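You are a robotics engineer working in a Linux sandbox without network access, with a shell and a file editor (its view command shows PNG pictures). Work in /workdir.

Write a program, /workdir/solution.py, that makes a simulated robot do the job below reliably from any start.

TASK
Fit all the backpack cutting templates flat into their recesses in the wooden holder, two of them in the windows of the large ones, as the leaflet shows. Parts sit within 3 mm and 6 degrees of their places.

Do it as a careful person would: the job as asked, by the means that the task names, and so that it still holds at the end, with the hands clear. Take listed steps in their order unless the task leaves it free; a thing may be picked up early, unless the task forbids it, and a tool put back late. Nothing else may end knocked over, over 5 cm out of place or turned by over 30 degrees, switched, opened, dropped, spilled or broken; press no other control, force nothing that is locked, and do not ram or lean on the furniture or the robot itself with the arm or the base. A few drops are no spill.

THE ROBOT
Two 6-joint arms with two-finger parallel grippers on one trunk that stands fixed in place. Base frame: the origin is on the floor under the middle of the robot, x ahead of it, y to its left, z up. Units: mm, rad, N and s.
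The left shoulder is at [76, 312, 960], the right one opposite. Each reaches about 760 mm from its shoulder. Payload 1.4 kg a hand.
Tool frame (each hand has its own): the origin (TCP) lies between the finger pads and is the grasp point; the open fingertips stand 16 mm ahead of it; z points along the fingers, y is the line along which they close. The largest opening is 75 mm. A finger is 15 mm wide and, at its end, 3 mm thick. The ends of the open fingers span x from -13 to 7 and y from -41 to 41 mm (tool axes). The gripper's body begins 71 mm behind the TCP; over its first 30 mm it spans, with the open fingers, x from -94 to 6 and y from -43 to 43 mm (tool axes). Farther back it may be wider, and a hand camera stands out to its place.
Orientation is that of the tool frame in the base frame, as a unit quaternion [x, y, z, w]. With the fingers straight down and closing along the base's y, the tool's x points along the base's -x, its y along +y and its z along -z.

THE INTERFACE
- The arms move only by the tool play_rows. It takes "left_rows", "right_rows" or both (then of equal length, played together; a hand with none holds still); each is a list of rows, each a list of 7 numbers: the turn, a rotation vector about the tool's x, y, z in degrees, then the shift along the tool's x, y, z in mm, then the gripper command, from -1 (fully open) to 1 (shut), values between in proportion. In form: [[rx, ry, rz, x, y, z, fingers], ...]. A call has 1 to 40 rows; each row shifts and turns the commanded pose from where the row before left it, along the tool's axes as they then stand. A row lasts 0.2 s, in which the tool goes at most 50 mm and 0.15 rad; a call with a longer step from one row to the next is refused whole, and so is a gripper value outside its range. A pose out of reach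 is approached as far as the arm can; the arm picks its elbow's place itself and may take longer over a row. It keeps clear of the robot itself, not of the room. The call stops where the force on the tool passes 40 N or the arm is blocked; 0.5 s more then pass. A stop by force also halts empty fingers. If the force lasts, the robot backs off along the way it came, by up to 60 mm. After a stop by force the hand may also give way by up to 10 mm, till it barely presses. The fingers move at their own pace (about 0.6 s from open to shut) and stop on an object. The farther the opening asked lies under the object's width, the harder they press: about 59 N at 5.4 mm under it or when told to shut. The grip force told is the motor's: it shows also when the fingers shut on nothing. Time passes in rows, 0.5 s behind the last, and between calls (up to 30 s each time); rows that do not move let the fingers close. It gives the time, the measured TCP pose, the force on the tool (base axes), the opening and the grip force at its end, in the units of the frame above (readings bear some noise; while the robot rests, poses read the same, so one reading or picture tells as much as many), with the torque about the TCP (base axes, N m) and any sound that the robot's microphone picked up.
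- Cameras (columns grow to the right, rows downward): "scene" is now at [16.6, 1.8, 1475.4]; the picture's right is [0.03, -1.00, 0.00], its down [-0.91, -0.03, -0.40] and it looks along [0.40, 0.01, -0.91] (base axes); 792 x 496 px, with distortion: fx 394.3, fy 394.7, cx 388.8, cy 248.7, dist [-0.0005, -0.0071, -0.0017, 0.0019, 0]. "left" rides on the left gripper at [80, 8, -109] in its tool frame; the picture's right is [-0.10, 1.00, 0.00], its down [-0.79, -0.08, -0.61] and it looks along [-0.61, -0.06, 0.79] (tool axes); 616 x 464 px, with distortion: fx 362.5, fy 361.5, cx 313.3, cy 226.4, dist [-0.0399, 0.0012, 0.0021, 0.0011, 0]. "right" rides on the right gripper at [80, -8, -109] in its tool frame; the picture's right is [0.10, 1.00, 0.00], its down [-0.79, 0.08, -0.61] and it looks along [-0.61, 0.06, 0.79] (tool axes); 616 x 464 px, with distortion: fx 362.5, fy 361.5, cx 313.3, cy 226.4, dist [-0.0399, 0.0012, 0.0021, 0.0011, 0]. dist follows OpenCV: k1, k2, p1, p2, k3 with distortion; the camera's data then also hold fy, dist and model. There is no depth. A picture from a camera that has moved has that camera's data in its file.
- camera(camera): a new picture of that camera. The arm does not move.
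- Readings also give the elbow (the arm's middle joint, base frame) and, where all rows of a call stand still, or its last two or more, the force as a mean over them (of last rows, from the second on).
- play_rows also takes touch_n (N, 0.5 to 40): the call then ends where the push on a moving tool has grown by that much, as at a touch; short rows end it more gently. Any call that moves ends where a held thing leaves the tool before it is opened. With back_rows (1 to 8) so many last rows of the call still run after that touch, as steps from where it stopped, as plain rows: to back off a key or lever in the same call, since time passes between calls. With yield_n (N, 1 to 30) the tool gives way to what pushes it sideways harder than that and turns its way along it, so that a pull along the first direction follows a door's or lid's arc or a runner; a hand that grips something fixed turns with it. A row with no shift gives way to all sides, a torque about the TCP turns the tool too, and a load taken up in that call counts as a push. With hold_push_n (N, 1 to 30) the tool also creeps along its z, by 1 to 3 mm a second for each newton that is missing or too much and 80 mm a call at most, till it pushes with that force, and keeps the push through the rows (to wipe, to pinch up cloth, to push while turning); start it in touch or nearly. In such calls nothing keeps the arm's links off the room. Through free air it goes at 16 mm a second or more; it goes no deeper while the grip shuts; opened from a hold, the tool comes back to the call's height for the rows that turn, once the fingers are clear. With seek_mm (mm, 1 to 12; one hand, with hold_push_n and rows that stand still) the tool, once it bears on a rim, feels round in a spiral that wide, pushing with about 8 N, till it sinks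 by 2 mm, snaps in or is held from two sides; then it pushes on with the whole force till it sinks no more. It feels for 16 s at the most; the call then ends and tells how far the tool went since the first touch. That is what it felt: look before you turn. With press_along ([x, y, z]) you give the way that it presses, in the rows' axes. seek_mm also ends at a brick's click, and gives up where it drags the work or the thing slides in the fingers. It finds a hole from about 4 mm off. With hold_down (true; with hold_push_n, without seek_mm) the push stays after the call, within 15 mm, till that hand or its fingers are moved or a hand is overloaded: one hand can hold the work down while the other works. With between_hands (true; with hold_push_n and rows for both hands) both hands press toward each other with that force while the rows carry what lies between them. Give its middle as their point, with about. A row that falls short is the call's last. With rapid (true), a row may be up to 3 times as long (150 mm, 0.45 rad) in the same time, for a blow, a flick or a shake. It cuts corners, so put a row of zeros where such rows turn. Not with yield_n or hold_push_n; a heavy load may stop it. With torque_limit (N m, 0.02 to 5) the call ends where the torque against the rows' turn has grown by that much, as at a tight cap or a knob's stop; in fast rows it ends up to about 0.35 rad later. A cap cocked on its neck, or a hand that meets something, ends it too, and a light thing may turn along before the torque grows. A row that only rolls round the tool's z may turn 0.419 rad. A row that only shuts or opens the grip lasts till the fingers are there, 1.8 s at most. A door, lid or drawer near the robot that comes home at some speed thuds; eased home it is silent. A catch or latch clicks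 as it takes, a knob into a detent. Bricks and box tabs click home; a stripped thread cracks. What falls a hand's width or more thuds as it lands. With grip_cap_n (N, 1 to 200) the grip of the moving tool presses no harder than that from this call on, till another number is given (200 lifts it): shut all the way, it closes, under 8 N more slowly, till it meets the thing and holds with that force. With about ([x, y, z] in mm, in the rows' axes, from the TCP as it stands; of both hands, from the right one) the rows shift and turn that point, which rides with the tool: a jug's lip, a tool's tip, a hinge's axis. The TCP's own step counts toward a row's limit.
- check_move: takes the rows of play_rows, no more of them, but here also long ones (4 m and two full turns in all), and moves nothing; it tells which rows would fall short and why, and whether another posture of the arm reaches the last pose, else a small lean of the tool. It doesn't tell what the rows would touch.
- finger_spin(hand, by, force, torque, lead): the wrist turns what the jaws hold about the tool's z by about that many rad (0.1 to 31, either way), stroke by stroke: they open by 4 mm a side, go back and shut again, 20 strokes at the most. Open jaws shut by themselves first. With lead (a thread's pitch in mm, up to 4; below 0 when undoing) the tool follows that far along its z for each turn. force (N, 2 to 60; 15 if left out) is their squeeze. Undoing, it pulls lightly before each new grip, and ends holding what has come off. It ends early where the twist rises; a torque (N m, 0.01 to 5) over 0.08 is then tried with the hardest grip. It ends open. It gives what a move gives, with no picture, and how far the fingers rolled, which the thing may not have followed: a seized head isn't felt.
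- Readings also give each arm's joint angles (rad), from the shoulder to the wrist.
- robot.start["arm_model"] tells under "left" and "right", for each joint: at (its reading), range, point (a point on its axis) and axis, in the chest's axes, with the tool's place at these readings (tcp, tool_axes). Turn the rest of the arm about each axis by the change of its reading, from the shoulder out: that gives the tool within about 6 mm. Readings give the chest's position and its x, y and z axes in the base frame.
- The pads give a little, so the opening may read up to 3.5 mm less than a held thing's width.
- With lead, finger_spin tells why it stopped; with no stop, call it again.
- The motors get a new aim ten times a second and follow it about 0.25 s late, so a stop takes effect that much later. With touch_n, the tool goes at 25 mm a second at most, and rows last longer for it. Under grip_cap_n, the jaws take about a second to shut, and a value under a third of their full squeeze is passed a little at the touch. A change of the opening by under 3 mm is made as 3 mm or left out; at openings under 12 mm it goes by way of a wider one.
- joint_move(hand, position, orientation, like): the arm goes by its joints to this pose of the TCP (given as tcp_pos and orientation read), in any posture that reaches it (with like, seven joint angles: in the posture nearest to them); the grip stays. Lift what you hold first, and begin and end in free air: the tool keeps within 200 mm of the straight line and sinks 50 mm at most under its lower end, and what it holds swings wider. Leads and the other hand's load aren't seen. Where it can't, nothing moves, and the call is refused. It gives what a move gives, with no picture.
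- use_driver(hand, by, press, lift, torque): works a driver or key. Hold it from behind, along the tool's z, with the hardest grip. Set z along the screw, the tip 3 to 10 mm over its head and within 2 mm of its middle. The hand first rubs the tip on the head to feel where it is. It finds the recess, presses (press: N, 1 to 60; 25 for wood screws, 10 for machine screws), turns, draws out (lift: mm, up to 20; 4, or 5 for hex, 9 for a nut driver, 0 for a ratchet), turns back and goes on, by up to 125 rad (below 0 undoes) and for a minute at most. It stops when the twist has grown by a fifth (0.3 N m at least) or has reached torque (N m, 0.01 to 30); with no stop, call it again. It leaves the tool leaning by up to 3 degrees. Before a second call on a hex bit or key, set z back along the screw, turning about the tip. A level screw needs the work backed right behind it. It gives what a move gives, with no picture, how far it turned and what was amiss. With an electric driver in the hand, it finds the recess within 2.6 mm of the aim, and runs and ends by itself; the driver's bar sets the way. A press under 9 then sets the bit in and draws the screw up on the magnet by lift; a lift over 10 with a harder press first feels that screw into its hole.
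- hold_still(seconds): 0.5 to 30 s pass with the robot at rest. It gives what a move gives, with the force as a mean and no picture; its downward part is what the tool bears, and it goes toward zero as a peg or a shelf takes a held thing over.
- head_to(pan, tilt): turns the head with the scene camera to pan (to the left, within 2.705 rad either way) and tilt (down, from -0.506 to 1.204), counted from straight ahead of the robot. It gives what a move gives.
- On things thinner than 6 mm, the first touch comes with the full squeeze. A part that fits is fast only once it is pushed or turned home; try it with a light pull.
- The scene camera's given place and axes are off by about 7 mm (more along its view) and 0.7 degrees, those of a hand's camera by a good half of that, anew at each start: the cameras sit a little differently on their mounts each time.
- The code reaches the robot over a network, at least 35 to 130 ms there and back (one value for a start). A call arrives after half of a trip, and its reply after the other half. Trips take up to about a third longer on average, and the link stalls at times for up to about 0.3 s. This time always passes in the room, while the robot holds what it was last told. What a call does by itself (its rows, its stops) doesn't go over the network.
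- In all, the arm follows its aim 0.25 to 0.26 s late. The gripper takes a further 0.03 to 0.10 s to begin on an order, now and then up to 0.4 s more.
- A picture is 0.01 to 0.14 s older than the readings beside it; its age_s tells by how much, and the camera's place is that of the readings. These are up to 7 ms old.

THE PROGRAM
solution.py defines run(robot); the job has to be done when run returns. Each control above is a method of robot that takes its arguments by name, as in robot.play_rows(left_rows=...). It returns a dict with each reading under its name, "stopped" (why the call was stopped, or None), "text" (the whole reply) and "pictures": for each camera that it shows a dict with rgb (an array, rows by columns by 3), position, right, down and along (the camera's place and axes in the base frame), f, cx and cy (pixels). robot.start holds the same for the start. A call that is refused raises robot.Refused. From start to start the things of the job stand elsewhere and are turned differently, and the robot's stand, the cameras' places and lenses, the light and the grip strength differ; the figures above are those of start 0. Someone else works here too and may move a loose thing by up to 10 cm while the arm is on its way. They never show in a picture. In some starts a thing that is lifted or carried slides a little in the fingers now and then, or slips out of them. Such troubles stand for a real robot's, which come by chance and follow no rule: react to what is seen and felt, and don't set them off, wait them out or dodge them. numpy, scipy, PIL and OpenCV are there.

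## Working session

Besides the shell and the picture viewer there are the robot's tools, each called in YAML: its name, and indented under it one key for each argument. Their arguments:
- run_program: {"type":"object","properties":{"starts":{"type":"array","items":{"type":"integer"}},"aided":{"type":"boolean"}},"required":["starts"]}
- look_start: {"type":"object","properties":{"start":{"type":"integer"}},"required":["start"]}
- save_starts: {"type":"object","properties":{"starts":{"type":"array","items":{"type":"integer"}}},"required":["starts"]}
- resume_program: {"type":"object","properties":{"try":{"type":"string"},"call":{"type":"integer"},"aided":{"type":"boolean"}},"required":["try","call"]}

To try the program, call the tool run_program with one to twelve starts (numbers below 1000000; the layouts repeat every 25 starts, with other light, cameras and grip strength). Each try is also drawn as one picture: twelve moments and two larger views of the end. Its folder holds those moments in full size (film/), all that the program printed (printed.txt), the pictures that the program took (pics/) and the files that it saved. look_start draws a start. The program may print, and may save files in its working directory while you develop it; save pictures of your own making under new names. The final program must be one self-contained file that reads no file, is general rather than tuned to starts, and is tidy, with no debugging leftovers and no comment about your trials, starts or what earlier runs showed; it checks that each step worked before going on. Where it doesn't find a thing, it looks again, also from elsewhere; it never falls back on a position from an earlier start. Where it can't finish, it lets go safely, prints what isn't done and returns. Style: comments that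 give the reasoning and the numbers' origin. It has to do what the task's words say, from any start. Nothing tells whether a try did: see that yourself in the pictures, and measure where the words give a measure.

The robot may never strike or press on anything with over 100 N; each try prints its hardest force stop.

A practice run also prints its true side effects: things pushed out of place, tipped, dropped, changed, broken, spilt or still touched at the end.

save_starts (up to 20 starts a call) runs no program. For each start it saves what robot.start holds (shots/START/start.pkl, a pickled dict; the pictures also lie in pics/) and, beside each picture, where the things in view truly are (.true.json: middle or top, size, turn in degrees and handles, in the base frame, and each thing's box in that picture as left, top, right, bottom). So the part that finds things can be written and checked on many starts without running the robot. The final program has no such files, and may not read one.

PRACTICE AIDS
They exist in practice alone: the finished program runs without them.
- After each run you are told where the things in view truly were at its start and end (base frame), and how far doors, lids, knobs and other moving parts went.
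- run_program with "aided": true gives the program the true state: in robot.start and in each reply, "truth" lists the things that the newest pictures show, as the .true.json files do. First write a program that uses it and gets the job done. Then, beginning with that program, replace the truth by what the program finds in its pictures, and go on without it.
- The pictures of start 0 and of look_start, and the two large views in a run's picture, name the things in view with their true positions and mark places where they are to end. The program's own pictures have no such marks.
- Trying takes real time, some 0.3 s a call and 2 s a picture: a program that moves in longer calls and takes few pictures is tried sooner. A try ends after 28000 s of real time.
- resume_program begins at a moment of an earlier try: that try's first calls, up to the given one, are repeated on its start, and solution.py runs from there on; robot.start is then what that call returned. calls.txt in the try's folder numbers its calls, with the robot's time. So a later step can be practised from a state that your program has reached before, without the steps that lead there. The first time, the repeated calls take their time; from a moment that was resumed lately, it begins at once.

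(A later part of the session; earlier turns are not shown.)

```bash
cd /workdir; cat src/p8*
```

```text
# --------------------------------------------------------------------------------------- the job

GRIP_FORCE = 25     # holds a knob firmly, yet lets a plate right itself when it is pressed home
HOLDER_SEEN = 0.45  # the share of the holder's edges that must be met; chance meets about a quarter


def apart(t, a, b):
    """The farthest that a point of the template lies from its twin in another pose."""
    return norm(carry(a, t.points) - carry(b, t.points)).max()


def nearest_twin(t, pose, to):
    """Of the poses that look alike, because the outline is symmetric, the one nearest to another."""
    return min((pose @ rot(2, 2 * np.pi * k / t.turns) for k in range(t.turns)), key=lambda T: apart(t, T, to))


class Job:
    """What is known of the work place, and the steps of the job."""

    def __init__(self, robot):
        self.robot = robot
        self.templates = make_templates()
        self.holder = Holder(self.templates)
        self.arms = [Arm(robot, "left", 1), Arm(robot, "right", -1)]
        self.board = self.leaflet = None
        self.busy = None   # the arm that is not parked

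    def room(self, without=None):
        loose = [t for t in self.templates if t is not without and not any(arm.held is t for arm in self.arms)]
        return Room(self.holder, self.board, self.leaflet, loose)

    def arm_for(self, spot):
        return self.arms[int(spot[1] < 0)]

    @property
    def loaded(self):
        """The arm that holds a template, if one does."""
        return next((arm for arm in self.arms if arm.held), None)

    def use(self, arm):
        """Only one arm is over the table at a time; None parks both."""
        if self.loaded:
            raise Trouble("a template is still in the hand")
        if self.busy and self.busy is not arm:
            self.busy.travel(self.room(), self.busy.parking)
        self.busy = arm

    # ---- the holder, which is the reference for everything else

    def move_holder(self, pose):
        """Note a new pose of the holder; what is seated goes with it."""
        for t in self.templates:
            if t.seated:
                t.pose = pose @ inv(self.holder.pose) @ t.pose
        self.holder.pose = pose

    def overview(self):
        """Find the holder with the scene camera, looking ahead and if need be to either side."""
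        if self.loaded:   # a load gets out of the view too, but stays over the board
            self.hover(self.loaded, self.board[:3, 3] + [0, 330 * self.loaded.side, 0], distance=100)
        else:
            self.use(None)
        # Anywhere that both arms can work on a table, and turned any way.
        x, y, z, turn = grid(np.arange(320, 720, 18.0), np.arange(-320, 321, 18.0), (745, 785, 825),
                             np.arange(0, 360, 12) * DEG).T
        for pan, tilt in ((0, 1.0), (0.3, 0.85), (-0.3, 0.85)):
            self.robot.head_to(pan=pan, tilt=tilt)
            view = View(self.robot.camera(camera="scene")["pictures"]["scene"], thinnest=1)
            guesses = search_holder(view, self.holder, inv(view.pose) @ shift(x, y, z) @ rot(2, turn),
                                    to_six(scatter(1000, [15, 15, 25], [0, 0, 8])))
            prior = firm(spread([20, 20, 15], [0.7, 0.7, 10]))   # it lies level, to within the camera's error
            T, score = view.best_fit(guesses[:6], self.holder.edges, prior, step=3)
            log("overview", score, sixd(view.pose @ T))
            if score > HOLDER_SEEN:
                break
        else:
            raise Trouble("the holder is not in sight")
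        self.move_holder(level(view.pose @ T))
        if self.board is None:
            view.pose = self.holder.pose @ inv(T)
            view.hide(carry(T, at_height(self.holder.outline.sample(10)[0], 0)), 4)
            self.find_surroundings(view)

    def find_surroundings(self, view):
        """Find the board that the holder lies on, and the leaflet that stands behind the board."""
        under = self.holder.pose @ shift(0, 0, -HOLDER_HEIGHT)
        possible = under @ scatter(600, [50, 30, 0.5], [0.1, 0.1, 6])
        board = level(view.refit(sheet_edges(BOARD_SIZE), under, possible, 600)[0])
        upright = shift(0, 0, -BOARD_HEIGHT) @ rot(0, np.pi / 2 - LEAFLET_LEAN) @ shift(0, LEAFLET_SIZE[1] / 2, 0)
        foot = board @ shift(0, BOARD_SIZE[1] / 2 + 25, 0)
        possible = foot @ scatter(600, [80, 15, 1], [0.5, 0.1, 2]) @ upright
        leaflet = view.refit(sheet_edges(LEAFLET_SIZE), foot @ upright, possible, 600)[0]
        self.board, self.leaflet = board, level(leaflet @ inv(upright))
        log("board", sixd(inv(self.holder.pose) @ self.board), "leaflet", sixd(inv(self.board) @ self.leaflet))

    def fit_holder(self, arm, view, doubt):
        """The holder's pose in a hand's picture, or None. `doubt` are random moves that it may have made."""
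        expected = self.holder.pose
        possible = view.pose @ inv(arm.possible_cameras(len(doubt))) @ expected @ doubt
        pose, score = view.refit(self.holder.edges, expected, possible, 100, step=3)
        if score < HOLDER_SEEN + 0.1:   # a doubtful fit: search all that is possible, by its light and dark too
            errors = to_six(inv(expected) @ possible)
            guesses = inv(view.pose) @ possible
            guesses = np.r_[search_holder(view, self.holder, guesses, errors), guesses[-400:]]
            T, wider = view.best_fit(guesses, self.holder.edges, np.linalg.inv(np.cov(errors.T)),
                                     inv(view.pose) @ expected, step=3)
            log("  wide holder", score, wider)
            pose, score = max((pose, score), (view.pose @ T, wider), key=lambda found: found[1])
        log("  holder", round(score, 2), sixd(inv(expected) @ pose))
        return pose if score > HOLDER_SEEN else None

    def register(self, arm, view):
        """Correct a picture's place by the holder in it; if the holder has been moved, follow it."""
        unmasked = view.free.copy()
        for t in self.templates:
            if t.seated:
                view.hide(carry(inv(view.pose) @ t.pose, t.knob_points))
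        pose = self.fit_holder(arm, view, scatter(4000, [3, 3, 1], [0.1, 0.1, 0.7]))
        view.free = unmasked
        if pose is None:
            self.overview()
            raise Trouble("the holder was not seen where it had been, and was sought anew")
        # A calibrated arm errs by less than 7 mm and 2 degrees, so a larger miss is the holder's own.
        if norm((pose - self.holder.pose)[:2, 3]) > 7 or abs(heading(inv(pose) @ self.holder.pose)) > 2 * DEG:
            self.move_holder(shift(*pose[:2, 3], self.holder.pose[2, 3]) @ rot(2, heading(pose)))
        view.pose = self.holder.pose @ inv(pose) @ view.pose

    def calibrate(self, arm):
        """Look at the holder from postures as unlike as possible, beginning high above it."""
        nominal, mounts = arm.mount, []
        arm.forget()
        # Each posture: mm beside the holder's middle, swing, tilt, distance. Five good pictures are enough.
        postures = [(60, 0, 15, 190), (110, -70, 10, 150), (90, 70, 10, 150), (0, 0, 45, 150), (150, 0, -5, 130),
                    (120, -30, 20, 190), (60, 30, 30, 190)]
        for along, swing, tilt, distance in postures:
            spot = self.holder.pose[:3, 3] + [-10, arm.side * along, 0]
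            view = self.look_at(spot, swing, tilt, distance, arm)
            mount, score = find_mount(View(view.picture), nominal, arm.opening)
            log("  mount", score, sixd(inv(nominal) @ mount))
            if score > 0.4:
                mounts.append(to_six(inv(nominal) @ mount))
                arm.mount = nominal @ to_pose(np.median(mounts, 0))
            pose = self.fit_holder(arm, view, scatter(6000, 0.5, 0.1))
            if pose is not None:
                arm.learn(self.holder.pose @ inv(pose) @ view.pose)
            if len(arm.sightings) >= 5:
                break
        log("calibrated", arm.name, arm.errors[:6] / DEG, arm.errors[6:9])
        if len(arm.sightings) < 3:
            raise Trouble(f"the {arm.name} hand's camera does not find the holder")

    # ---- looking for templates

    def hover(self, arm, spot, swing=0, tilt=0, distance=140):
        """Point the fingers at a spot from a distance, swung and tilted by about so many degrees."""
        room = self.room()
        yaw, pitch, extra = grid(np.arange(-90, 91, 10) * DEG, np.arange(-15, 66, 5) * DEG, (0, 50, 100, 200)).T
        azimuth = np.arctan2(*(spot - shoulder(arm.side))[1::-1])
        tools = shift(spot) @ rot(2, azimuth + yaw) @ rot(1, -pitch) @ DOWN @ shift(10, 0, -distance - extra)
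        cost = np.abs(yaw / DEG - swing) + 2 * np.abs(pitch / DEG - tilt) + extra
        # The hand stays 40 mm over all that is known, since a template not yet found may stand there.
        angle, gap = arm.margins(tools, WIDE_OPEN)
        cost[(angle < 0.08) | (gap < 20) | (np.minimum(*room.clearance(tools, WIDE_OPEN)) < 40)] = np.inf
        if not np.isfinite(cost.min()):
            raise Trouble("a place is out of the cameras' reach")
        arm.travel(room, arm.joints_for(tools[cost.argmin()]))

    def look_at(self, spot, swing=0, tilt=0, distance=140, arm=None):
        """A picture of a spot, taken with an empty, open hand."""
        arm = arm or self.arm_for(spot)
        self.use(arm)
        arm.aperture = WIDE_OPEN
        self.hover(arm, spot, swing, tilt, distance)
        return arm.hide_hand(arm.look())

    def study(self, t, spot):
        """Look at a spot from several sides, till two pictures agree on how the template lies there."""
        t.hints = [hint for hint in t.hints if norm(hint[1] - spot) > 30]
        finders, poses = [], []
        # For each picture: its side, the agreement that is enough, and the least that is worth going on.
        for swing, tilt, enough, least in ((0, 0, 1, -1), (60, 20, LIKELY + 0.1, 0.12), (-60, 20, LIKELY, 0.12),
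                                           (0, 35, LIKELY - 0.02, 1)):
            finders.append(Finder(self.look_at(spot, swing, tilt, 115), self.room(t), spot))
            pose, merit = finders[-1].search(t, 70)
            log("  study", t.name, round(merit, 2), pose is not None and (sixd(pose)[:3], round(lean(pose) / DEG)))
            if merit > SURE and lean(pose) < 3 * DEG:
                t.pose = pose
                return
            if merit > FAINT:
                poses.append(pose)
            if len(finders) > 1:
                if not poses:
                    return
                checks = [sorted((f.check(t, pose) for f in finders), key=lambda fit: -fit[1]) for pose in poses]
                (first, best), (second, agreement) = max(checks, key=lambda fits: fits[0][1] + 2 * fits[1][1])[:2]
                log("  agree", round(best, 2), round(agreement, 2), round(lean(first) / DEG), round(lean(second) / DEG))
                if agreement > enough:
                    t.pose = first @ to_pose(to_six(inv(first) @ second) / 2)
                    return
                if agreement < least and best < LIKELY + 0.05:
                    return

    def spots(self, columns, rows):
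        """Places on the ground, given in the board's frame."""
        room = self.room()
        spots = carry(self.board, at_height(grid(columns, rows), 0))
        return [at_height(spot[:2], room.height(spot)) for spot in spots if room.may_lie(spot)]

    def scan(self, spot, templates, lowest=0):
        """Seek templates in one picture of a spot. What isn't beyond doubt is noted as a hint."""
        finder = Finder(self.look_at(spot), self.room(), spot)
        for t in templates:
            pose, merit = finder.search(t, 160, lowest)
            log("  scan", t.name, round(merit, 2), pose is not None and (round(lean(pose) / DEG), pose[:3, 3].round()))
            if merit > SURE and lean(pose) < 3 * DEG:
                t.pose = pose
            elif merit > FAINT:
                t.hints = sorted(t.hints + [(merit, t.place(pose))], key=lambda hint: -hint[0])

    def survey(self):
        """Take stock, so that the arms know what is in their way: go round the board, then follow the hints."""
        for side in (1, -1):
            # Spots about 110 mm apart, before and beside the holder, so that the pictures overlap.
            for x, y in ((90, -135), (275, -110), (275, 0), (275, 110), (410, 110), (410, 0), (410, -110)):
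                lost = [t for t in self.templates if t.pose is None]
                for spot in self.spots([x * side], [y]) if lost else []:
                    self.scan(spot, lost, lowest=1)
        for t in self.templates:
            if t.pose is None and t.hints:
                self.study(t, t.hints[0][1])

    def find(self, t):
        """Follow the best hints; when only weak ones are left, go over the table first, nearest places first."""
        centre = t.hints[0][1] if t.hints else self.holder.pose[:3, 3]
        sweep = sorted(self.spots(np.arange(-490, 491, 140), (-130, -20, 90, 200)), key=lambda s: norm(s - centre))
        studied = []
        while t.pose is None:
            least = min(FAINT + 0.05 * len(studied), LIKELY + 0.1) if sweep else FAINT
            fresh = [spot for merit, spot in t.hints if merit > least and all(norm(spot - old) > 30 for old in studied)]
            if fresh and len(studied) < 12:
                studied.append(fresh[0])
                self.study(t, fresh[0])
            elif sweep:
                self.scan(sweep.pop(0), [t])
            else:
                raise Missing("it is nowhere to be seen")

    def lose(self, t, spot, why):
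        """Give up the template's pose, so that it is sought again, first at this spot."""
        t.pose, t.seated, t.hints = None, False, [(1, spot)]
        raise Trouble(why)

    # ---- taking a template

    def look_again(self, arm, t):
        """From just over the template, see whether it still lies as thought."""
        spot = t.place(t.pose)
        finder = Finder(arm.hide_hand(arm.look()), self.room(t), spot)
        pose, merit = finder.check(t, t.pose)
        other, better = finder.search(t, 150) if merit < SURE + 0.1 else (None, 0)
        log("  again", round(merit, 2), sixd(inv(t.pose) @ pose), round(better, 2),
            other is not None and sixd(inv(t.pose) @ nearest_twin(t, other, pose)))
        if better > max(merit + 0.1, FAINT):
            if better < SURE and apart(t, nearest_twin(t, other, pose), pose) > 10:
                self.lose(t, t.place(other), "it lies otherwise than thought")
            pose = nearest_twin(t, other, pose)
        elif merit < FAINT:
            self.lose(t, spot, "it is no longer there")
        t.pose = pose

    def see_load(self, arm, view, sunk=False):
        """Measure how the held template sits in the fingers, and mask it in the picture. Gives the fit's score."""
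        t, tool = arm.held, view.pose @ inv(arm.mount)
        edges = t.top_edges if sunk else t.edges
        if arm.lost_load:
            raise Trouble("it slipped out of the fingers")
        pads, fits = shift(0, 0, 9), []
        # The pads fix three ways of moving; in the others it may have slid a little, or five times as far.
        for size, guesses in ((1, 16), (5, 200)):
            slid = pads @ scatter(200, [1.2 * size, 0.5, 1.2 * size], [0.5, 1.2 * size, 0.5]) @ inv(pads)
            spun = scatter(200, 0, [0, 0, 2.5 * size])
            fits.append(view.refit(edges, tool @ arm.in_hand, tool @ slid @ arm.in_hand @ spun, guesses))
        pose, score = fits[int(fits[1][1] > fits[0][1] + 0.08)]   # the freer fit must be clearly better
        log("  held", [round(f[1], 2) for f in fits], sixd(inv(tool @ arm.in_hand) @ pose), arm.opening)
        arm.in_hand = inv(tool) @ pose
        view.hide(carry(inv(arm.mount) @ arm.in_hand, t.points))
        return score

    def pick(self, t):
        """Go to the template, check that it still lies there, and take it."""
        plan = Planner(self.arms, self.room(t), t, self.holder.pose @ t.seat).pick()
        if not plan:
            self.lose(t, t.place(t.pose), "no grasp reaches it")
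        arm, grasp, width = plan
        log("pick", t.name, arm.name, 0, "pitch", round(np.arctan2(-grasp[2, 0], -grasp[2, 2]) / DEG), width, round(lean(t.pose) / DEG))
        self.use(arm)
        planned, arm.aperture = t.pose, width + SPARE + 8
        t.failures.append(planned @ grasp)   # it counts as failed till it has worked
        arm.travel(self.room(), arm.joints_for(planned @ grasp @ shift(0, 0, -APPROACH)))
        self.look_again(arm, t)
        if apart(t, planned, t.pose) < 14:   # beyond the arms' errors it has been moved, and needs a new plan
            self.take(arm, t, grasp, width)
        t.failures.pop()

    def take(self, arm, t, grasp, width):
        """Close the fingers on the template and lift it; the opening and a picture tell that it is held."""
        arm.aperture = width + SPARE
        arm.glide(t.pose @ grasp @ shift(0, 0, -APPROACH / 2))
        arm.settle(t.pose @ grasp, 2)
        # Closing centres the thing and squares it to the pads; the rest of the miss stays.
        miss = to_six(inv(arm.tool) @ t.pose @ grasp)
        arm.grip(0, grip_cap_n=GRIP_FORCE)
        if arm.opening > width + 1:   # the gripper is sometimes late
            arm.play([arm.aim] * 4)
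        log("  grip", miss / K6, arm.opening)
        if abs(arm.opening - width + 0.5) > 3.5:   # the pads give by about 0.5 mm at this force
            self.let_go(arm, width)
            raise Trouble("the fingers missed it")
        arm.held, arm.width, arm.in_hand = t, width, to_pose(miss * [1, 0, 1, 0, 1, 0]) @ inv(grasp)
        taken = arm.tool
        aside = self.room().way_out(t)
        if aside.any():
            log("  aside", aside)
            arm.glide(shift(aside + [0, 0, 2]) @ taken)
        arm.glide(shift(aside + [0, 0, LIFT]) @ taken)
        caught = (arm.tool - taken)[2, 3] < LIFT / 2
        if caught or self.see_load(arm, arm.hide_hand(arm.look())) < 0.25:
            arm.glide(shift(aside) @ taken)
            self.let_go(arm, width)
            self.lose(t, taken[:3, 3], "it is caught" if caught else "it does not sit in the fingers as planned")

    def let_go(self, arm, width):
        """Ease off, open, and draw the fingers back along their length."""
        arm.play(arm.between(arm.aim, arm.joints, 8))
        arm.held = None
        arm.grip(max(width, arm.opening) + SPARE)
        if arm.opening < arm.aperture - SPARE / 2:
            arm.play([arm.aim] * 4)
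        arm.glide(arm.tool @ shift(0, 0, -APPROACH))

    # ---- putting it down

    def observe(self, arm, t, turn, sunk):
        """From one picture, and so true to each other: the held template's pose and its seat's."""
        view = arm.hide_hand(arm.look())
        self.see_load(arm, view, sunk)
        self.register(arm, view)
        return view.pose @ inv(arm.mount) @ arm.in_hand, self.seat_in(view, t) @ turn

    def seat_in(self, view, t):
        """A template's seat. A window shifts with the play of the panel that it is cut in."""
        if not t.host:
            return self.holder.pose @ t.seat
        home = self.holder.pose @ t.host.seat
        pose = view.refit(t.host.top_edges, home, home @ scatter(100, [0.6, 0.6, 0.1], [0.05, 0.05, 0.5]), 8)[0]
        log("  host", sixd(inv(home) @ pose))
        return pose @ inv(t.host.seat) @ t.seat

    def insert(self, arm, t, turn):
        """Lower the template into its recess. Whether it went in.

        The arm repeats to about 0.7 mm, which is also the gap. So if the template lands on the rim,
        it is lifted and lowered again, and each time half of the miss is taken for a bias.
        """
        over = shift(0, 0, LIFT) @ self.holder.pose @ t.seat @ turn @ inv(arm.in_hand)
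        arm.travel(self.room(), arm.joints_for(over))
        arm.poise(over, 0)
        pose, seat = self.observe(arm, t, turn, False)
        log("  over", sixd(inv(seat) @ pose))
        bias = np.zeros(3)
        for hop in range(9):
            on_rim = seat @ shift(-bias[0], -bias[1], PLATE) @ rot(2, -bias[2])
            arm.lower(arm.tool @ arm.in_hand @ inv(pose) @ on_rim @ inv(arm.in_hand), 2 * PLATE)
            pose, seat = self.observe(arm, t, turn, True)
            miss = inv(seat) @ pose
            # A plate caught in the recess's mouth stands 4 mm high; a picture tells that to about 1 mm.
            height = carry(miss, at_height(t.rim, 0))[:, 2].max()
            log("  down", sixd(miss), round(height, 1))
            if height < 2.4 + 0.2 * hop:
                return True
            most = np.array([3, 3, 3 * DEG])
            bias += 0.5 * np.clip([*miss[:2, 3], heading(miss)], -most, most)
        return False

    def glance(self, t, swing, arm):
        """A picture of a template in its recess, placed in the holder's frame, with the other knobs masked."""
        view = self.look_at(t.place(t.pose), swing, 15, 110, arm)
        self.register(arm, view)
        for other in self.templates:
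            if other.seated and other is not t:
                view.hide(carry(inv(view.pose) @ other.pose, other.knob_points), 1)
        view.pose = inv(self.holder.pose) @ view.pose
        return view

    def check(self, t, arm):
        """See that the template lies flush in its recess, and note where it is if it doesn't.

        One picture tells heights poorly, so two from different sides are fitted as one. Before the
        template is taken out again, two more are added.
        """
        views = []
        for swing in (50, 75):
            views += [self.glance(t, swing * side, arm) for side in (1, -1)]
            stereo, seat = Stereo(views), nearest_twin(t, t.seat, inv(self.holder.pose) @ t.pose)
            sunk, score = stereo.refit(t.top_edges, seat, seat @ scatter(200, [1, 1, 0.5], [0.5, 0.5, 1.5]), 12)
            free, better = stereo.refit(t.top_edges, seat, seat @ shift(0, 0, 3) @ scatter(200, 4, 5), 200)
            pose = free if better > score + FLAT_BONUS else sunk
            height = carry(pose, at_height(t.rim, PLATE))[:, 2].max()
            marks = stereo.score(pose[None], t.marks, 1.5)[0][0]
            log("  inspect", t.name, len(views), round(score, 2), round(better, 2), "marks", round(marks, 2), sixd(inv(seat) @ sunk), sixd(inv(seat) @ free), "true", _true(t), round(height, 2))
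            # A flush rim seems under 1 mm high, one caught in the mouth 4 mm; an empty recess shows no marks.
            t.seated = height < 2 and marks > 0.12
            t.pose = self.holder.pose @ (seat if t.seated else pose)
            if t.seated:
                return
        raise Trouble("it does not lie flat in its recess")

    def set_down(self, arm, release, rest):
        """Let the load go in the pose `release`, from which it settles into `rest`."""
        log("set down", sixd(inv(self.board) @ rest), round(lean(release) / DEG))
        arm.travel(self.room(), arm.joints_for(shift(0, 0, LIFT) @ release @ inv(arm.in_hand)))
        self.see_load(arm, arm.hide_hand(arm.look()))
        # Going 2 mm too low makes sure of the touch; the soft arm then presses with a few newtons.
        arm.glide(shift(0, 0, 12) @ release @ inv(arm.in_hand))
        arm.glide(shift(0, 0, -2) @ release @ inv(arm.in_hand), 5)
        arm.held.pose = rest
        self.let_go(arm, arm.width)

    def put_back(self, arm):
        self.set_down(arm, arm.held.pose, arm.held.pose)

    def put_below(self, arm):
        """The last resort: lower the load onto whatever is under it."""
        room, pose = self.room(), arm.tool @ arm.in_hand
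        arm.held.pose = shift(0, 0, -room.above(pose, arm.held.points, room.near)) @ pose
        arm.glide(arm.held.pose @ inv(arm.in_hand), 5)
        self.let_go(arm, arm.width)

    def put(self, arm):
        """Seat the load and check it, or set it down where it can be taken better."""
        t = arm.held
        turn, stopover = Planner(self.arms, self.room(), t, self.holder.pose @ t.seat).put(arm)
        if stopover:
            self.set_down(arm, *stopover)
            return
        t.failures.append(self.holder.pose @ t.seat @ turn @ inv(arm.in_hand))
        if self.insert(arm, t, turn):
            t.failures.pop()
        t.pose = arm.tool @ arm.in_hand
        self.let_go(arm, arm.width)
        self.check(t, arm)

    # ---- the whole

    def back_off(self):
        """After a trouble: note what has left the fingers, and get the hand into free air."""
        arm = self.busy
        if arm:
            if arm.held and arm.lost_load:
                arm.held.pose, arm.held.hints = None, [(1, at_height(arm.tool[:2, 3], self.board[2, 3]))]
                arm.held = None
            if min(*self.room().clearance(arm.tool, arm.opening), body_gap(arm.side, arm.joints, arm.opening)) < 20:
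                if not arm.held:
                    arm.grip(max(arm.aperture, 2 * KNOB_RADIUS + SPARE))
                arm.play(arm.between(arm.aim, arm.joints + [0, -0.07, 0, 0.04, 0, 0], 8))   # about 30 mm up

    def attempt(self, what, step, *arguments):
        """Do a step. If it goes wrong, say so, back off and return the trouble."""
        try:
            step(*arguments)
        except Exception as trouble:   # also a refused call, or a fit that breaks down on a poor picture
            log("" if isinstance(trouble, Trouble) else traceback.format_exc())
            print(f"{what}: {trouble}")
            if step != self.back_off:
                self.attempt("backing off", self.back_off)
            return trouble
        return None

    def advance(self, t):
        """The next step for a template, by what is known of it now."""
        if self.loaded:
            self.put(self.loaded)
        elif t.pose is None:
            self.find(t)
        else:
            self.pick(t)

    def fit(self, t):
        """Find, take and put the template till it is seated. A toppled one may need seven of these steps."""
        for _ in range(20):
            if t.seated or isinstance(self.attempt(t.name, self.advance, t), Missing):
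                break
        for way in (self.put_back, self.put_back, self.put_below):
            if self.loaded:
                self.attempt("putting back", way, self.loaded)

    def prepare(self):
        """Find the holder and calibrate both arms on it, which counts only if it has stayed in place."""
        for arm in self.arms:
            arm.jump(arm.parking)
        self.overview()
        before = self.holder.pose
        for arm in self.arms:
            self.calibrate(arm)
        self.overview()
        if norm((self.holder.pose - before)[:3, 3]) > 8 or abs(heading(inv(before) @ self.holder.pose)) > 2 * DEG:
            raise Trouble("the holder has moved meanwhile")

    def run(self):
        """Fit each template, check them all again, and go over what has not held, twice at most."""
        if all(self.attempt("calibrating", self.prepare) for _ in range(3)):
            return
        self.attempt("taking stock", self.survey)
        for _ in range(3):
            for t in self.templates:
                if not t.seated and (not t.host or t.host.seated):
                    self.fit(t)
            for t in sorted((t for t in self.templates if t.seated), key=lambda t: t.pose[1, 3]):
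                self.attempt(t.name, self.check, t, self.arm_for(t.place(t.pose)))
            if all(t.seated for t in self.templates):
                break


def run(robot):
    job = Job(robot)
    job.run()
    job.attempt("parking", job.use, None)
    left = [t.name for t in job.templates if not t.seated]
    print("Not in place: " + ", ".join(left) if left else "All templates are in place.")
```

```bash
cd /workdir; cat src/p1*; cat src/p3*
```

```text
"""Fit the eleven backpack templates into the wooden holder, in the order of the leaflet.

A recess leaves 0.7 mm of play, while the arms' readings are off by millimetres and degrees. So
all that must be exact is done by sight, by fitting models of the things to the edges in a picture:

1. The scene camera finds the holder, which is then the reference for everything else.
2. Each arm learns its own errors from pictures of the holder.
3. The hand cameras find the templates. Each is looked at again just before it is taken.
4. A template that lies toppled, or that no one grasp can bring home, is set down on the way.
5. Load and recess are measured in the same picture, and the load is lowered till it is seen sunk.
6. Each template is checked from two sides after letting go, and once more at the end.

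Lengths are mm and angles rad. A pose is a 4x4 matrix; most helpers also take stacks of them.
"""
from contextlib import suppress

import cv2
import numpy as np
from scipy.spatial import ConvexHull
from scipy.spatial.transform import Rotation

DEG = np.pi / 180
RNG = np.random.default_rng(1)


# ---------------------------------------------------------------------------------------- poses

def rot(axis, angle):
    """A turn about x, y or z (axis 0, 1 or 2)."""
    angle = np.asarray(angle, float)
    T = np.zeros(angle.shape + (4, 4))
    i, j = (axis + 1) % 3, (axis + 2) % 3
    T[..., axis, axis] = T[..., 3, 3] = 1
    T[..., i, i] = T[..., j, j] = np.cos(angle)
    T[..., j, i] = np.sin(angle)
    T[..., i, j] = -np.sin(angle)
    return T


def shift(*p):
    """A shift, given as one vector or as x, y and z."""
    p = np.asarray(p[0], float) if len(p) == 1 else np.stack(np.broadcast_arrays(*p), -1)
    T = np.zeros(p.shape[:-1] + (4, 4)) + np.eye(4)
    T[..., :3, 3] = p
    return T


def transposed(M):
    return np.swapaxes(M, -1, -2)


def inv(T):
    out = np.zeros_like(T)
    out[..., :3, :3] = transposed(T[..., :3, :3])
    out[..., :3, 3:] = -out[..., :3, :3] @ T[..., :3, 3:]
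    out[..., 3, 3] = 1
    return out


def to_pose(v):
    """Shift and rotation vector (six numbers) as a pose."""
    v = np.asarray(v, float)
    T = shift(v[..., :3])
    T[..., :3, :3] = Rotation.from_rotvec(v[..., 3:].reshape(-1, 3)).as_matrix().reshape(v.shape[:-1] + (3, 3))
    return T


def to_six(T):
    turn = Rotation.from_matrix(T[..., :3, :3].reshape(-1, 3, 3)).as_rotvec().reshape(T.shape[:-2] + (3,))
    return np.concatenate([T[..., :3, 3], turn], -1)


def carry(T, points):
    """Where points lie that are given in the frame T."""
    return np.asarray(points, float) @ transposed(T[..., :3, :3]) + T[..., None, :3, 3]


def norm(v):
    return np.linalg.norm(v, axis=-1)


def unit(v):
    return v / (norm(v)[..., None] + 1e-9)


def at_height(xy, z):
    return np.concatenate([xy, np.zeros(xy.shape[:-1] + (1,)) + z], -1)


def heading(T):
    """A pose's turn about the vertical."""
    return np.arctan2(T[..., 1, 0] - T[..., 0, 1], T[..., 0, 0] + T[..., 1, 1])


def lean(T):
    """Angle between a pose's z and the vertical."""
    return np.arccos(np.clip(T[..., 2, 2], -1, 1))


def level(T):
    """The pose with its lean taken out."""
    return shift(T[:3, 3]) @ rot(2, heading(T))


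def spread(mm, degrees):
    """Standard deviations of a pose's six numbers; each argument is one value or three."""
    return np.r_[np.ones(3) * mm, np.ones(3) * degrees * DEG]


def firm(deviations):
    """The inverse covariance of independent errors."""
    return np.diag(np.asarray(deviations, float) ** -2)


def scatter(count, mm, degrees):
    """Random small moves with these standard deviations."""
    return to_pose(RNG.normal(size=(count, 6)) * spread(np.array(mm), np.array(degrees)))


def grid(*axes):
    """All combinations of the values, one to a row."""
    return np.stack(np.meshgrid(*axes, indexing="ij"), -1).reshape(-1, len(axes))


# ----------------------------------------------------------------------------------- kinematics
# Link lengths and joint ranges are those of robot.start["arm_model"]. The third reading of each
# arm is a fixed joint and is left out. The right arm (side -1) mirrors the left (side +1).

JOINT_LOW = np.array([-2.583, -1.536, 0.035, -1.536, 0.035, -2.059])
JOINT_HIGH = np.array([3.019, 2.059, 3.054, 1.536, 3.107, 2.059])
UPPER_ARM, FOREARM, WRIST_DROP = 264.0, np.array([245.0, 0.0, 60.0]), 74.0
WRIST_TO_TCP = np.array([-44.0, 0.0, -166.35])
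STRAIGHT_ELBOW = np.arctan2(FOREARM[2], FOREARM[0])
DOWN = rot(1, np.pi)   # the tool with its fingers straight down and its camera on the robot's side


def shoulder(side):
    return np.array([60.0, 300.0 * side, 960.0])


def forward(side, q):
    """The tool's pose at joint angles."""
    quarter = np.pi / 2
    return (shift(shoulder(side)) @ rot(2, -side * q[..., 0]) @ shift(20, 0, 0) @ rot(1, q[..., 1])
            @ shift(0, 0, UPPER_ARM) @ rot(1, q[..., 2] - quarter) @ shift(FOREARM)
            @ rot(1, q[..., 3] - quarter) @ shift(0, 0, -WRIST_DROP) @ rot(0, side * (q[..., 4] - quarter))
            @ rot(2, side * q[..., 5]) @ shift(WRIST_TO_TCP) @ rot(1, np.pi))


def backward(side, T):
    """Joint angles (elbow up) for tool poses. Out of reach, the elbow comes out straight."""
    flange = T @ rot(1, np.pi)
    wrist = flange[..., :3, 3] - flange[..., :3, :3] @ WRIST_TO_TCP - shoulder(side)
    azimuth = np.arctan2(wrist[..., 1], wrist[..., 0])
    R = rot(2, -azimuth) @ flange
    pitch = np.arctan2(R[..., 0, 2], R[..., 2, 2])
    swing = -np.arcsin(np.clip(R[..., 1, 2], -1, 1))
    roll = np.arctan2(R[..., 1, 0], R[..., 1, 1])
    out = norm(wrist[..., :2]) - 20 + WRIST_DROP * np.sin(pitch)
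    up = wrist[..., 2] + WRIST_DROP * np.cos(pitch)
    fore = norm(FOREARM)
    bend = np.arccos(np.clip((out ** 2 + up ** 2 - UPPER_ARM ** 2 - fore ** 2) / (2 * UPPER_ARM * fore), -1, 1))
    lift = np.arctan2(out, up) - np.arctan2(fore * np.sin(bend), UPPER_ARM + fore * np.cos(bend))
    elbow = bend + STRAIGHT_ELBOW
    return np.stack([-side * azimuth, lift, elbow, pitch + np.pi - lift - elbow,
                     side * swing + np.pi / 2, side * roll], -1)


def slack(q):
    """How far in rad joint angles are from any limit. Within 0.25 rad of straight, the elbow adds no reach."""
    return np.minimum(np.minimum(q - JOINT_LOW, JOINT_HIGH - q).min(-1), (q[..., 2] - STRAIGHT_ELBOW - 0.25) / 2)

# --------------------------------------------------------------------------------------- vision

def sample(image, uv):
    """Interpolated values of an image at any array of pixel positions, zero outside it."""
    flat = uv.reshape(-1, 2).astype("f4")
    rows = np.r_[flat, np.zeros((-len(flat) % 2048, 2), "f4")].reshape(-1, 2048, 2)
    values = cv2.remap(image, rows, None, cv2.INTER_LINEAR)
    return values.reshape((-1,) + image.shape[2:])[:len(flat)].reshape(uv.shape[:-1] + image.shape[2:])


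def blur(image, sigma):
    return cv2.GaussianBlur(image.astype("f4"), (0, 0), sigma)


def disc(diameter):
    return cv2.getStructuringElement(cv2.MORPH_ELLIPSE, (int(diameter) | 1,) * 2)


class View:
    """A picture, with a mask of the pixels that nothing known hides."""

    def __init__(self, picture, thinnest=5):
        self.picture, self.rgb = picture, picture["rgb"]
        # On a log scale an edge is as strong in shadow as in light; the 30 keeps grain out of black.
        self.log = np.log(blur(self.rgb, 0.6) + 30)
        # The board's grid and the stitching are thin light lines; steps are sought with them wiped out.
        self.solid = cv2.morphologyEx(self.log, cv2.MORPH_OPEN, disc(thinnest))
        dx, dy = (cv2.Sobel(self.solid, -1, *order) for order in ((1, 0), (0, 1)))
        xx, xy, yy = (blur(m.sum(2), 1.0) for m in (dx * dx, dx * dy, dy * dy))
        self.grain = np.stack([xx - yy, 2 * xy], -1) / (xx + yy + 1e-6)[..., None]
        self.contrast = np.sqrt((xx + yy) / 3) / 4
        self.free = np.ones(self.rgb.shape[:2], "f4")
        self.pose = shift(picture["position"])
        axes = np.stack([picture["right"], picture["down"], picture["along"]], 1)
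        self.pose[:3, :3] = Rotation.from_matrix(axes).as_matrix()

    def project(self, points):
        """Pixels of points in the camera's frame. Points behind it land far outside the picture."""
        p = self.picture
        depth = np.maximum(points[..., 2], 1)
        x, y = np.clip(points[..., 0] / depth, -2, 2), np.clip(points[..., 1] / depth, -2, 2)
        x = np.where(depth > 1, x, 2)
        k1, k2, p1, p2, k3 = p.get("dist", (0,) * 5)
        r2 = np.minimum(x * x + y * y, 2.5)
        radial = 1 + r2 * (k1 + r2 * (k2 + r2 * k3))
        return np.stack([p["f"] * (x * radial + 2 * p1 * x * y + p2 * (r2 + 2 * x * x)) + p["cx"],
                         p.get("fy", p["f"]) * (y * radial + p1 * (r2 + 2 * y * y) + 2 * p2 * x * y) + p["cy"]], -1)

    def pixels(self, world_points):
        """Pixels of points in the world."""
        return self.project(carry(inv(self.pose), world_points))

    def ray(self, uv):
        """The direction in the world that a pixel looks along."""
        p = self.picture
        ray = np.r_[(uv - [p["cx"], p["cy"]]) / p["f"], 1]
        ray[:2] += (uv - self.project(100 * ray)) / p["f"]
        return self.pose[:3, :3] @ ray

    def hide(self, points, margin=2):
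        """Mask the hull of points given in the camera's frame."""
        points = points[points[:, 2] > 10]
        if len(points) > 2:
            hull = cv2.convexHull(self.project(points).round().astype("i4"))
            cv2.fillConvexPoly(self.free, hull, 0)
            cv2.polylines(self.free, [hull], True, 0, 2 * margin)

    def measure(self, T, edges, reach, step):
        """For poses T of a model in the camera's frame, seek each edge point within `reach` pixels.

        Gives the offsets found, how clear each edge is (0 to 1), the points' weights, and the
        derivative of the offsets by a small move of the model in its own frame.
        """
        points, directions, kinds, weights = edges(inv(T)[:, :3, 3], step)
        seen = carry(T, points)
        uv = self.project(seen)
        directions = directions @ transposed(T[:, :3, :3])
        along = unit(self.project(seen + 0.1 * directions) - uv)
        weights = weights * np.sqrt(1.001 - (directions * unit(seen)).sum(-1) ** 2)   # foreshortening
        across = np.stack([-along[..., 1], along[..., 0]], -1)
        hidden = np.minimum(sample(self.free, uv + 2 * across), sample(self.free, uv - 2 * across)) < 0.99
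        live = (weights > 0) & ~hidden
        offset, clear = np.zeros(live.shape), np.zeros(live.shape)
        if live.any():
            offset[live], clear[live] = self.seek_edges(uv[live], across[live], (kinds + 0 * live)[live], reach)
        depth = np.maximum(seen[..., 2:], 10)
        gradient = np.concatenate([across, -(across * seen[..., :2]).sum(-1, keepdims=True) / depth], -1)
        gradient = gradient * self.picture["f"] / depth @ T[:, :3, :3]
        slope = np.concatenate([gradient, np.cross(points, gradient)], -1)
        return offset, clear, weights * live, slope, weights.sum(1)

    def seek_edges(self, uv, across, kinds, reach):
        """Search across each edge point: the offset in pixels of the best edge of its kind, and how clear it is."""
        steps = np.arange(-reach - 3, reach + 4, dtype="f4")
        line = uv.astype("f4")[:, None] + across.astype("f4")[:, None] * steps[:, None]
        solid = kinds <= ANY_STEP
        colour = np.empty(line.shape[:2] + (3,), "f4")
        for which, image in ((solid, self.solid), (~solid, self.log)):
            if which.any():
                colour[which] = sample(image, line[which])
        grey = (colour[..., 0] + colour[..., 1] + colour[..., 2]) / 3
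        response = grey[:, 3:-1] - grey[:, 1:-3]
        pick = kinds == ANY_STEP
        change = colour[pick, 3:-1] - colour[pick, 1:-3]
        response[pick] = np.sqrt(np.einsum("ijk,ijk->ij", change, change) / 3)
        for kind, sign in ((LIGHT_LINE, 1), (DARK_LINE, -1)):
            g = sign * grey[kinds == kind]
            rise, fall = g[:, 2:-2] - g[:, :-4], g[:, 2:-2] - g[:, 4:]
            response[kinds == kind] = np.minimum((rise + fall) / 2, 3 * np.maximum(np.minimum(rise, fall), 0) + 0.03)
        steps, middle = steps[3:-3], response[:, 1:-1]
        peak = (middle >= response[:, :-2]) & (middle > response[:, 2:]) & (sample(self.free, line[:, 3:-3]) > 0.99)
        # Beyond about 6 % of contrast, nearness counts for more than strength.
        merit = np.maximum(middle, 0) * peak
        merit = merit / (merit + 0.06) * np.exp(-0.5 * (steps / reach) ** 2)
        best, rows = merit.argmax(1), np.arange(len(uv))
        a, b, c = (response[rows, best + k] for k in range(3))
        offset = steps[best] + np.clip(0.5 * (a - c) / np.minimum(a - 2 * b + c, -1e-6), -0.5, 0.5)
        # A step counts only if it runs the model's way: `grain` holds its doubled angle.
        doubled = np.stack([across[:, 0] ** 2 - across[:, 1] ** 2, 2 * across[:, 0] * across[:, 1]], -1)
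        parallel = (sample(self.grain, uv + offset[:, None] * across) * doubled).sum(1)
        parallel = np.where(solid, np.clip((parallel - 0.7 + 0.1 * reach) / 0.25, 0, 1), 1)
        # Up to 1.5 % of contrast may be the camera's grain; from 6.5 % on an edge is beyond doubt.
        return offset, np.clip((b - 0.015) / 0.05, 0, 1) * parallel * (merit.max(1) > 0)

    def score(self, T, edges, step, tolerance=0.7):
        """The share of a model's visible edges that lie where they belong, and the share that is visible."""
        offset, clear, weights, _, whole = self.measure(T, edges, 3, step)
        hits = weights * clear * np.exp(-0.5 * (offset / tolerance) ** 2)
        # Hidden edges count a little against it, so that a model can't score by hiding.
        return hits.sum(1) / (0.9 * weights.sum(1) + 0.1 * whole + 1), weights.mean(1)

    def fit(self, T, edges, reaches, step, prior, anchor=None):
        """Draw poses T onto the picture's edges; `prior` is the inverse covariance about `anchor`."""
        anchor = T if anchor is None else anchor
        for reach in reaches:
            offset, clear, weights, slope, _ = self.measure(T, edges, reach, step)
            pull = (to_six(inv(anchor) @ T) @ prior)[..., None]
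            move, noise = np.zeros((len(T), 6, 1)), 0.25 * reach
            for _ in range(3):   # least squares, in which points that caught a wrong edge lose their weight
                miss = (offset - (slope @ move)[..., 0]) / noise
                weighted = transposed(slope * (weights * clear / (1 + miss ** 2) ** 2 / noise ** 2 / 2)[..., None])
                move = np.linalg.solve(weighted @ slope + prior, weighted @ offset[..., None] - pull)
            T = T @ to_pose(move[..., 0])
        return T

    def sift(self, guesses, anchors, edges, prior, reaches, step, judge):
        """Fit many guesses coarsely: the poses, and what `judge` makes of their scores."""
        poses, merits = [], []
        for i in range(0, len(guesses), 200):
            poses.append(self.fit(guesses[i:i + 200], edges, reaches, step, prior, anchors[i:i + 200]))
            merits.append(judge(poses[-1], *self.score(poses[-1], edges, step, 1.2)))
        return np.concatenate(poses), np.concatenate(merits)

    def best_fit(self, guesses, edges, prior, anchor=None, step=1.5, judge=lambda T, share, visible: share):
        """Fit many guesses coarsely and the best few finely: the best pose and its score."""
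        anchors = guesses if anchor is None else np.broadcast_to(anchor, guesses.shape)
        for keep, reaches, spacing in ((40, (8, 8, 6, 4), 3 * step), (6, (5, 4, 3), 2 * step)):
            if len(guesses) > keep:
                guesses, merits = self.sift(guesses, anchors, edges, prior, reaches, spacing, judge)
                order = np.argsort(-merits)[:keep]
                guesses, anchors = guesses[order], anchors[order]
        T = self.fit(guesses, edges, (4, 3, 2, 2), step, prior, anchors)
        scores = judge(T, *self.score(T, edges, step))
        best = scores.argmax()
        return T[best], scores[best]

    def refit(self, edges, expected, possible, count, step=1.5):
        """Fit a model whose pose in the world is roughly known; `possible` are samples of what it may be."""
        camera = inv(self.pose)
        prior = np.linalg.inv(np.cov(to_six(inv(expected) @ possible).T))
        guesses = camera @ np.r_[expected[None], possible[:count]]
        T, score = self.best_fit(guesses, edges, prior, camera @ expected, step)
        return self.pose @ T, score


class Stereo(View):
    """Pictures from several sides, fitted as one. Its poses are given in the frame that theirs are in."""

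    def __init__(self, views):
        self.views, self.pose = views, np.eye(4)

    def measure(self, T, edges, reach, step):
        *parts, whole = zip(*(view.measure(inv(view.pose) @ T, edges, reach, step) for view in self.views))
        return *(np.concatenate(part, 1) for part in parts), sum(whole)


def find_mount(view, nominal, opening):
    """The camera's true place on the hand, from the outline of the open fingers."""
    # A mount is off by about 2 mm sideways, 4 mm along the view and 0.2 degrees; three times that is searched.
    steps = np.arange(-6, 7, 2.0)
    guesses = inv(nominal @ shift(grid(steps, steps, np.arange(-12, 13, 4.0))))
    T, score = view.best_fit(guesses, finger_edges(opening), firm(spread(4, 0.2)), inv(nominal))
    return inv(T), score


def holder_likeness(view, holder, T):
    """For poses T in the camera's frame, the correlation of the picture with the holder's pattern."""
    grey, out = blur(view.log.mean(2), 1.0), []
    for i in range(0, len(T), 1000):
        uv = view.project(carry(T[i:i + 1000], holder.face))
        weight = (sample(view.free, uv) > 0.99) + 1e-6
        share = weight.mean(1)
        weight /= weight.sum(1, keepdims=True)
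        a, b = (v - (weight * v).sum(1, keepdims=True) for v in (sample(grey, uv), holder.shade))
        out.append((weight * a * b).sum(1) * np.minimum(1, share / 0.3)
                   / np.sqrt(((weight * a * a).sum(1) + 0.01) * ((weight * b * b).sum(1) + 0.01)))
    return np.concatenate(out)


def search_holder(view, holder, guesses, jitter):
    """Breed the likeliest of many rough poses; `jitter` holds typical errors of theirs."""
    for scale in (0.5, 0.35, 0.25, 0.15, 0.1, 0):
        guesses = guesses[np.argsort(-holder_likeness(view, holder, guesses))[:50]]
        if scale:
            guesses = np.r_[guesses, np.repeat(guesses, 20, 0) @ to_pose(scale * RNG.permutation(jitter)[:1000])]
    return guesses[:24]
```

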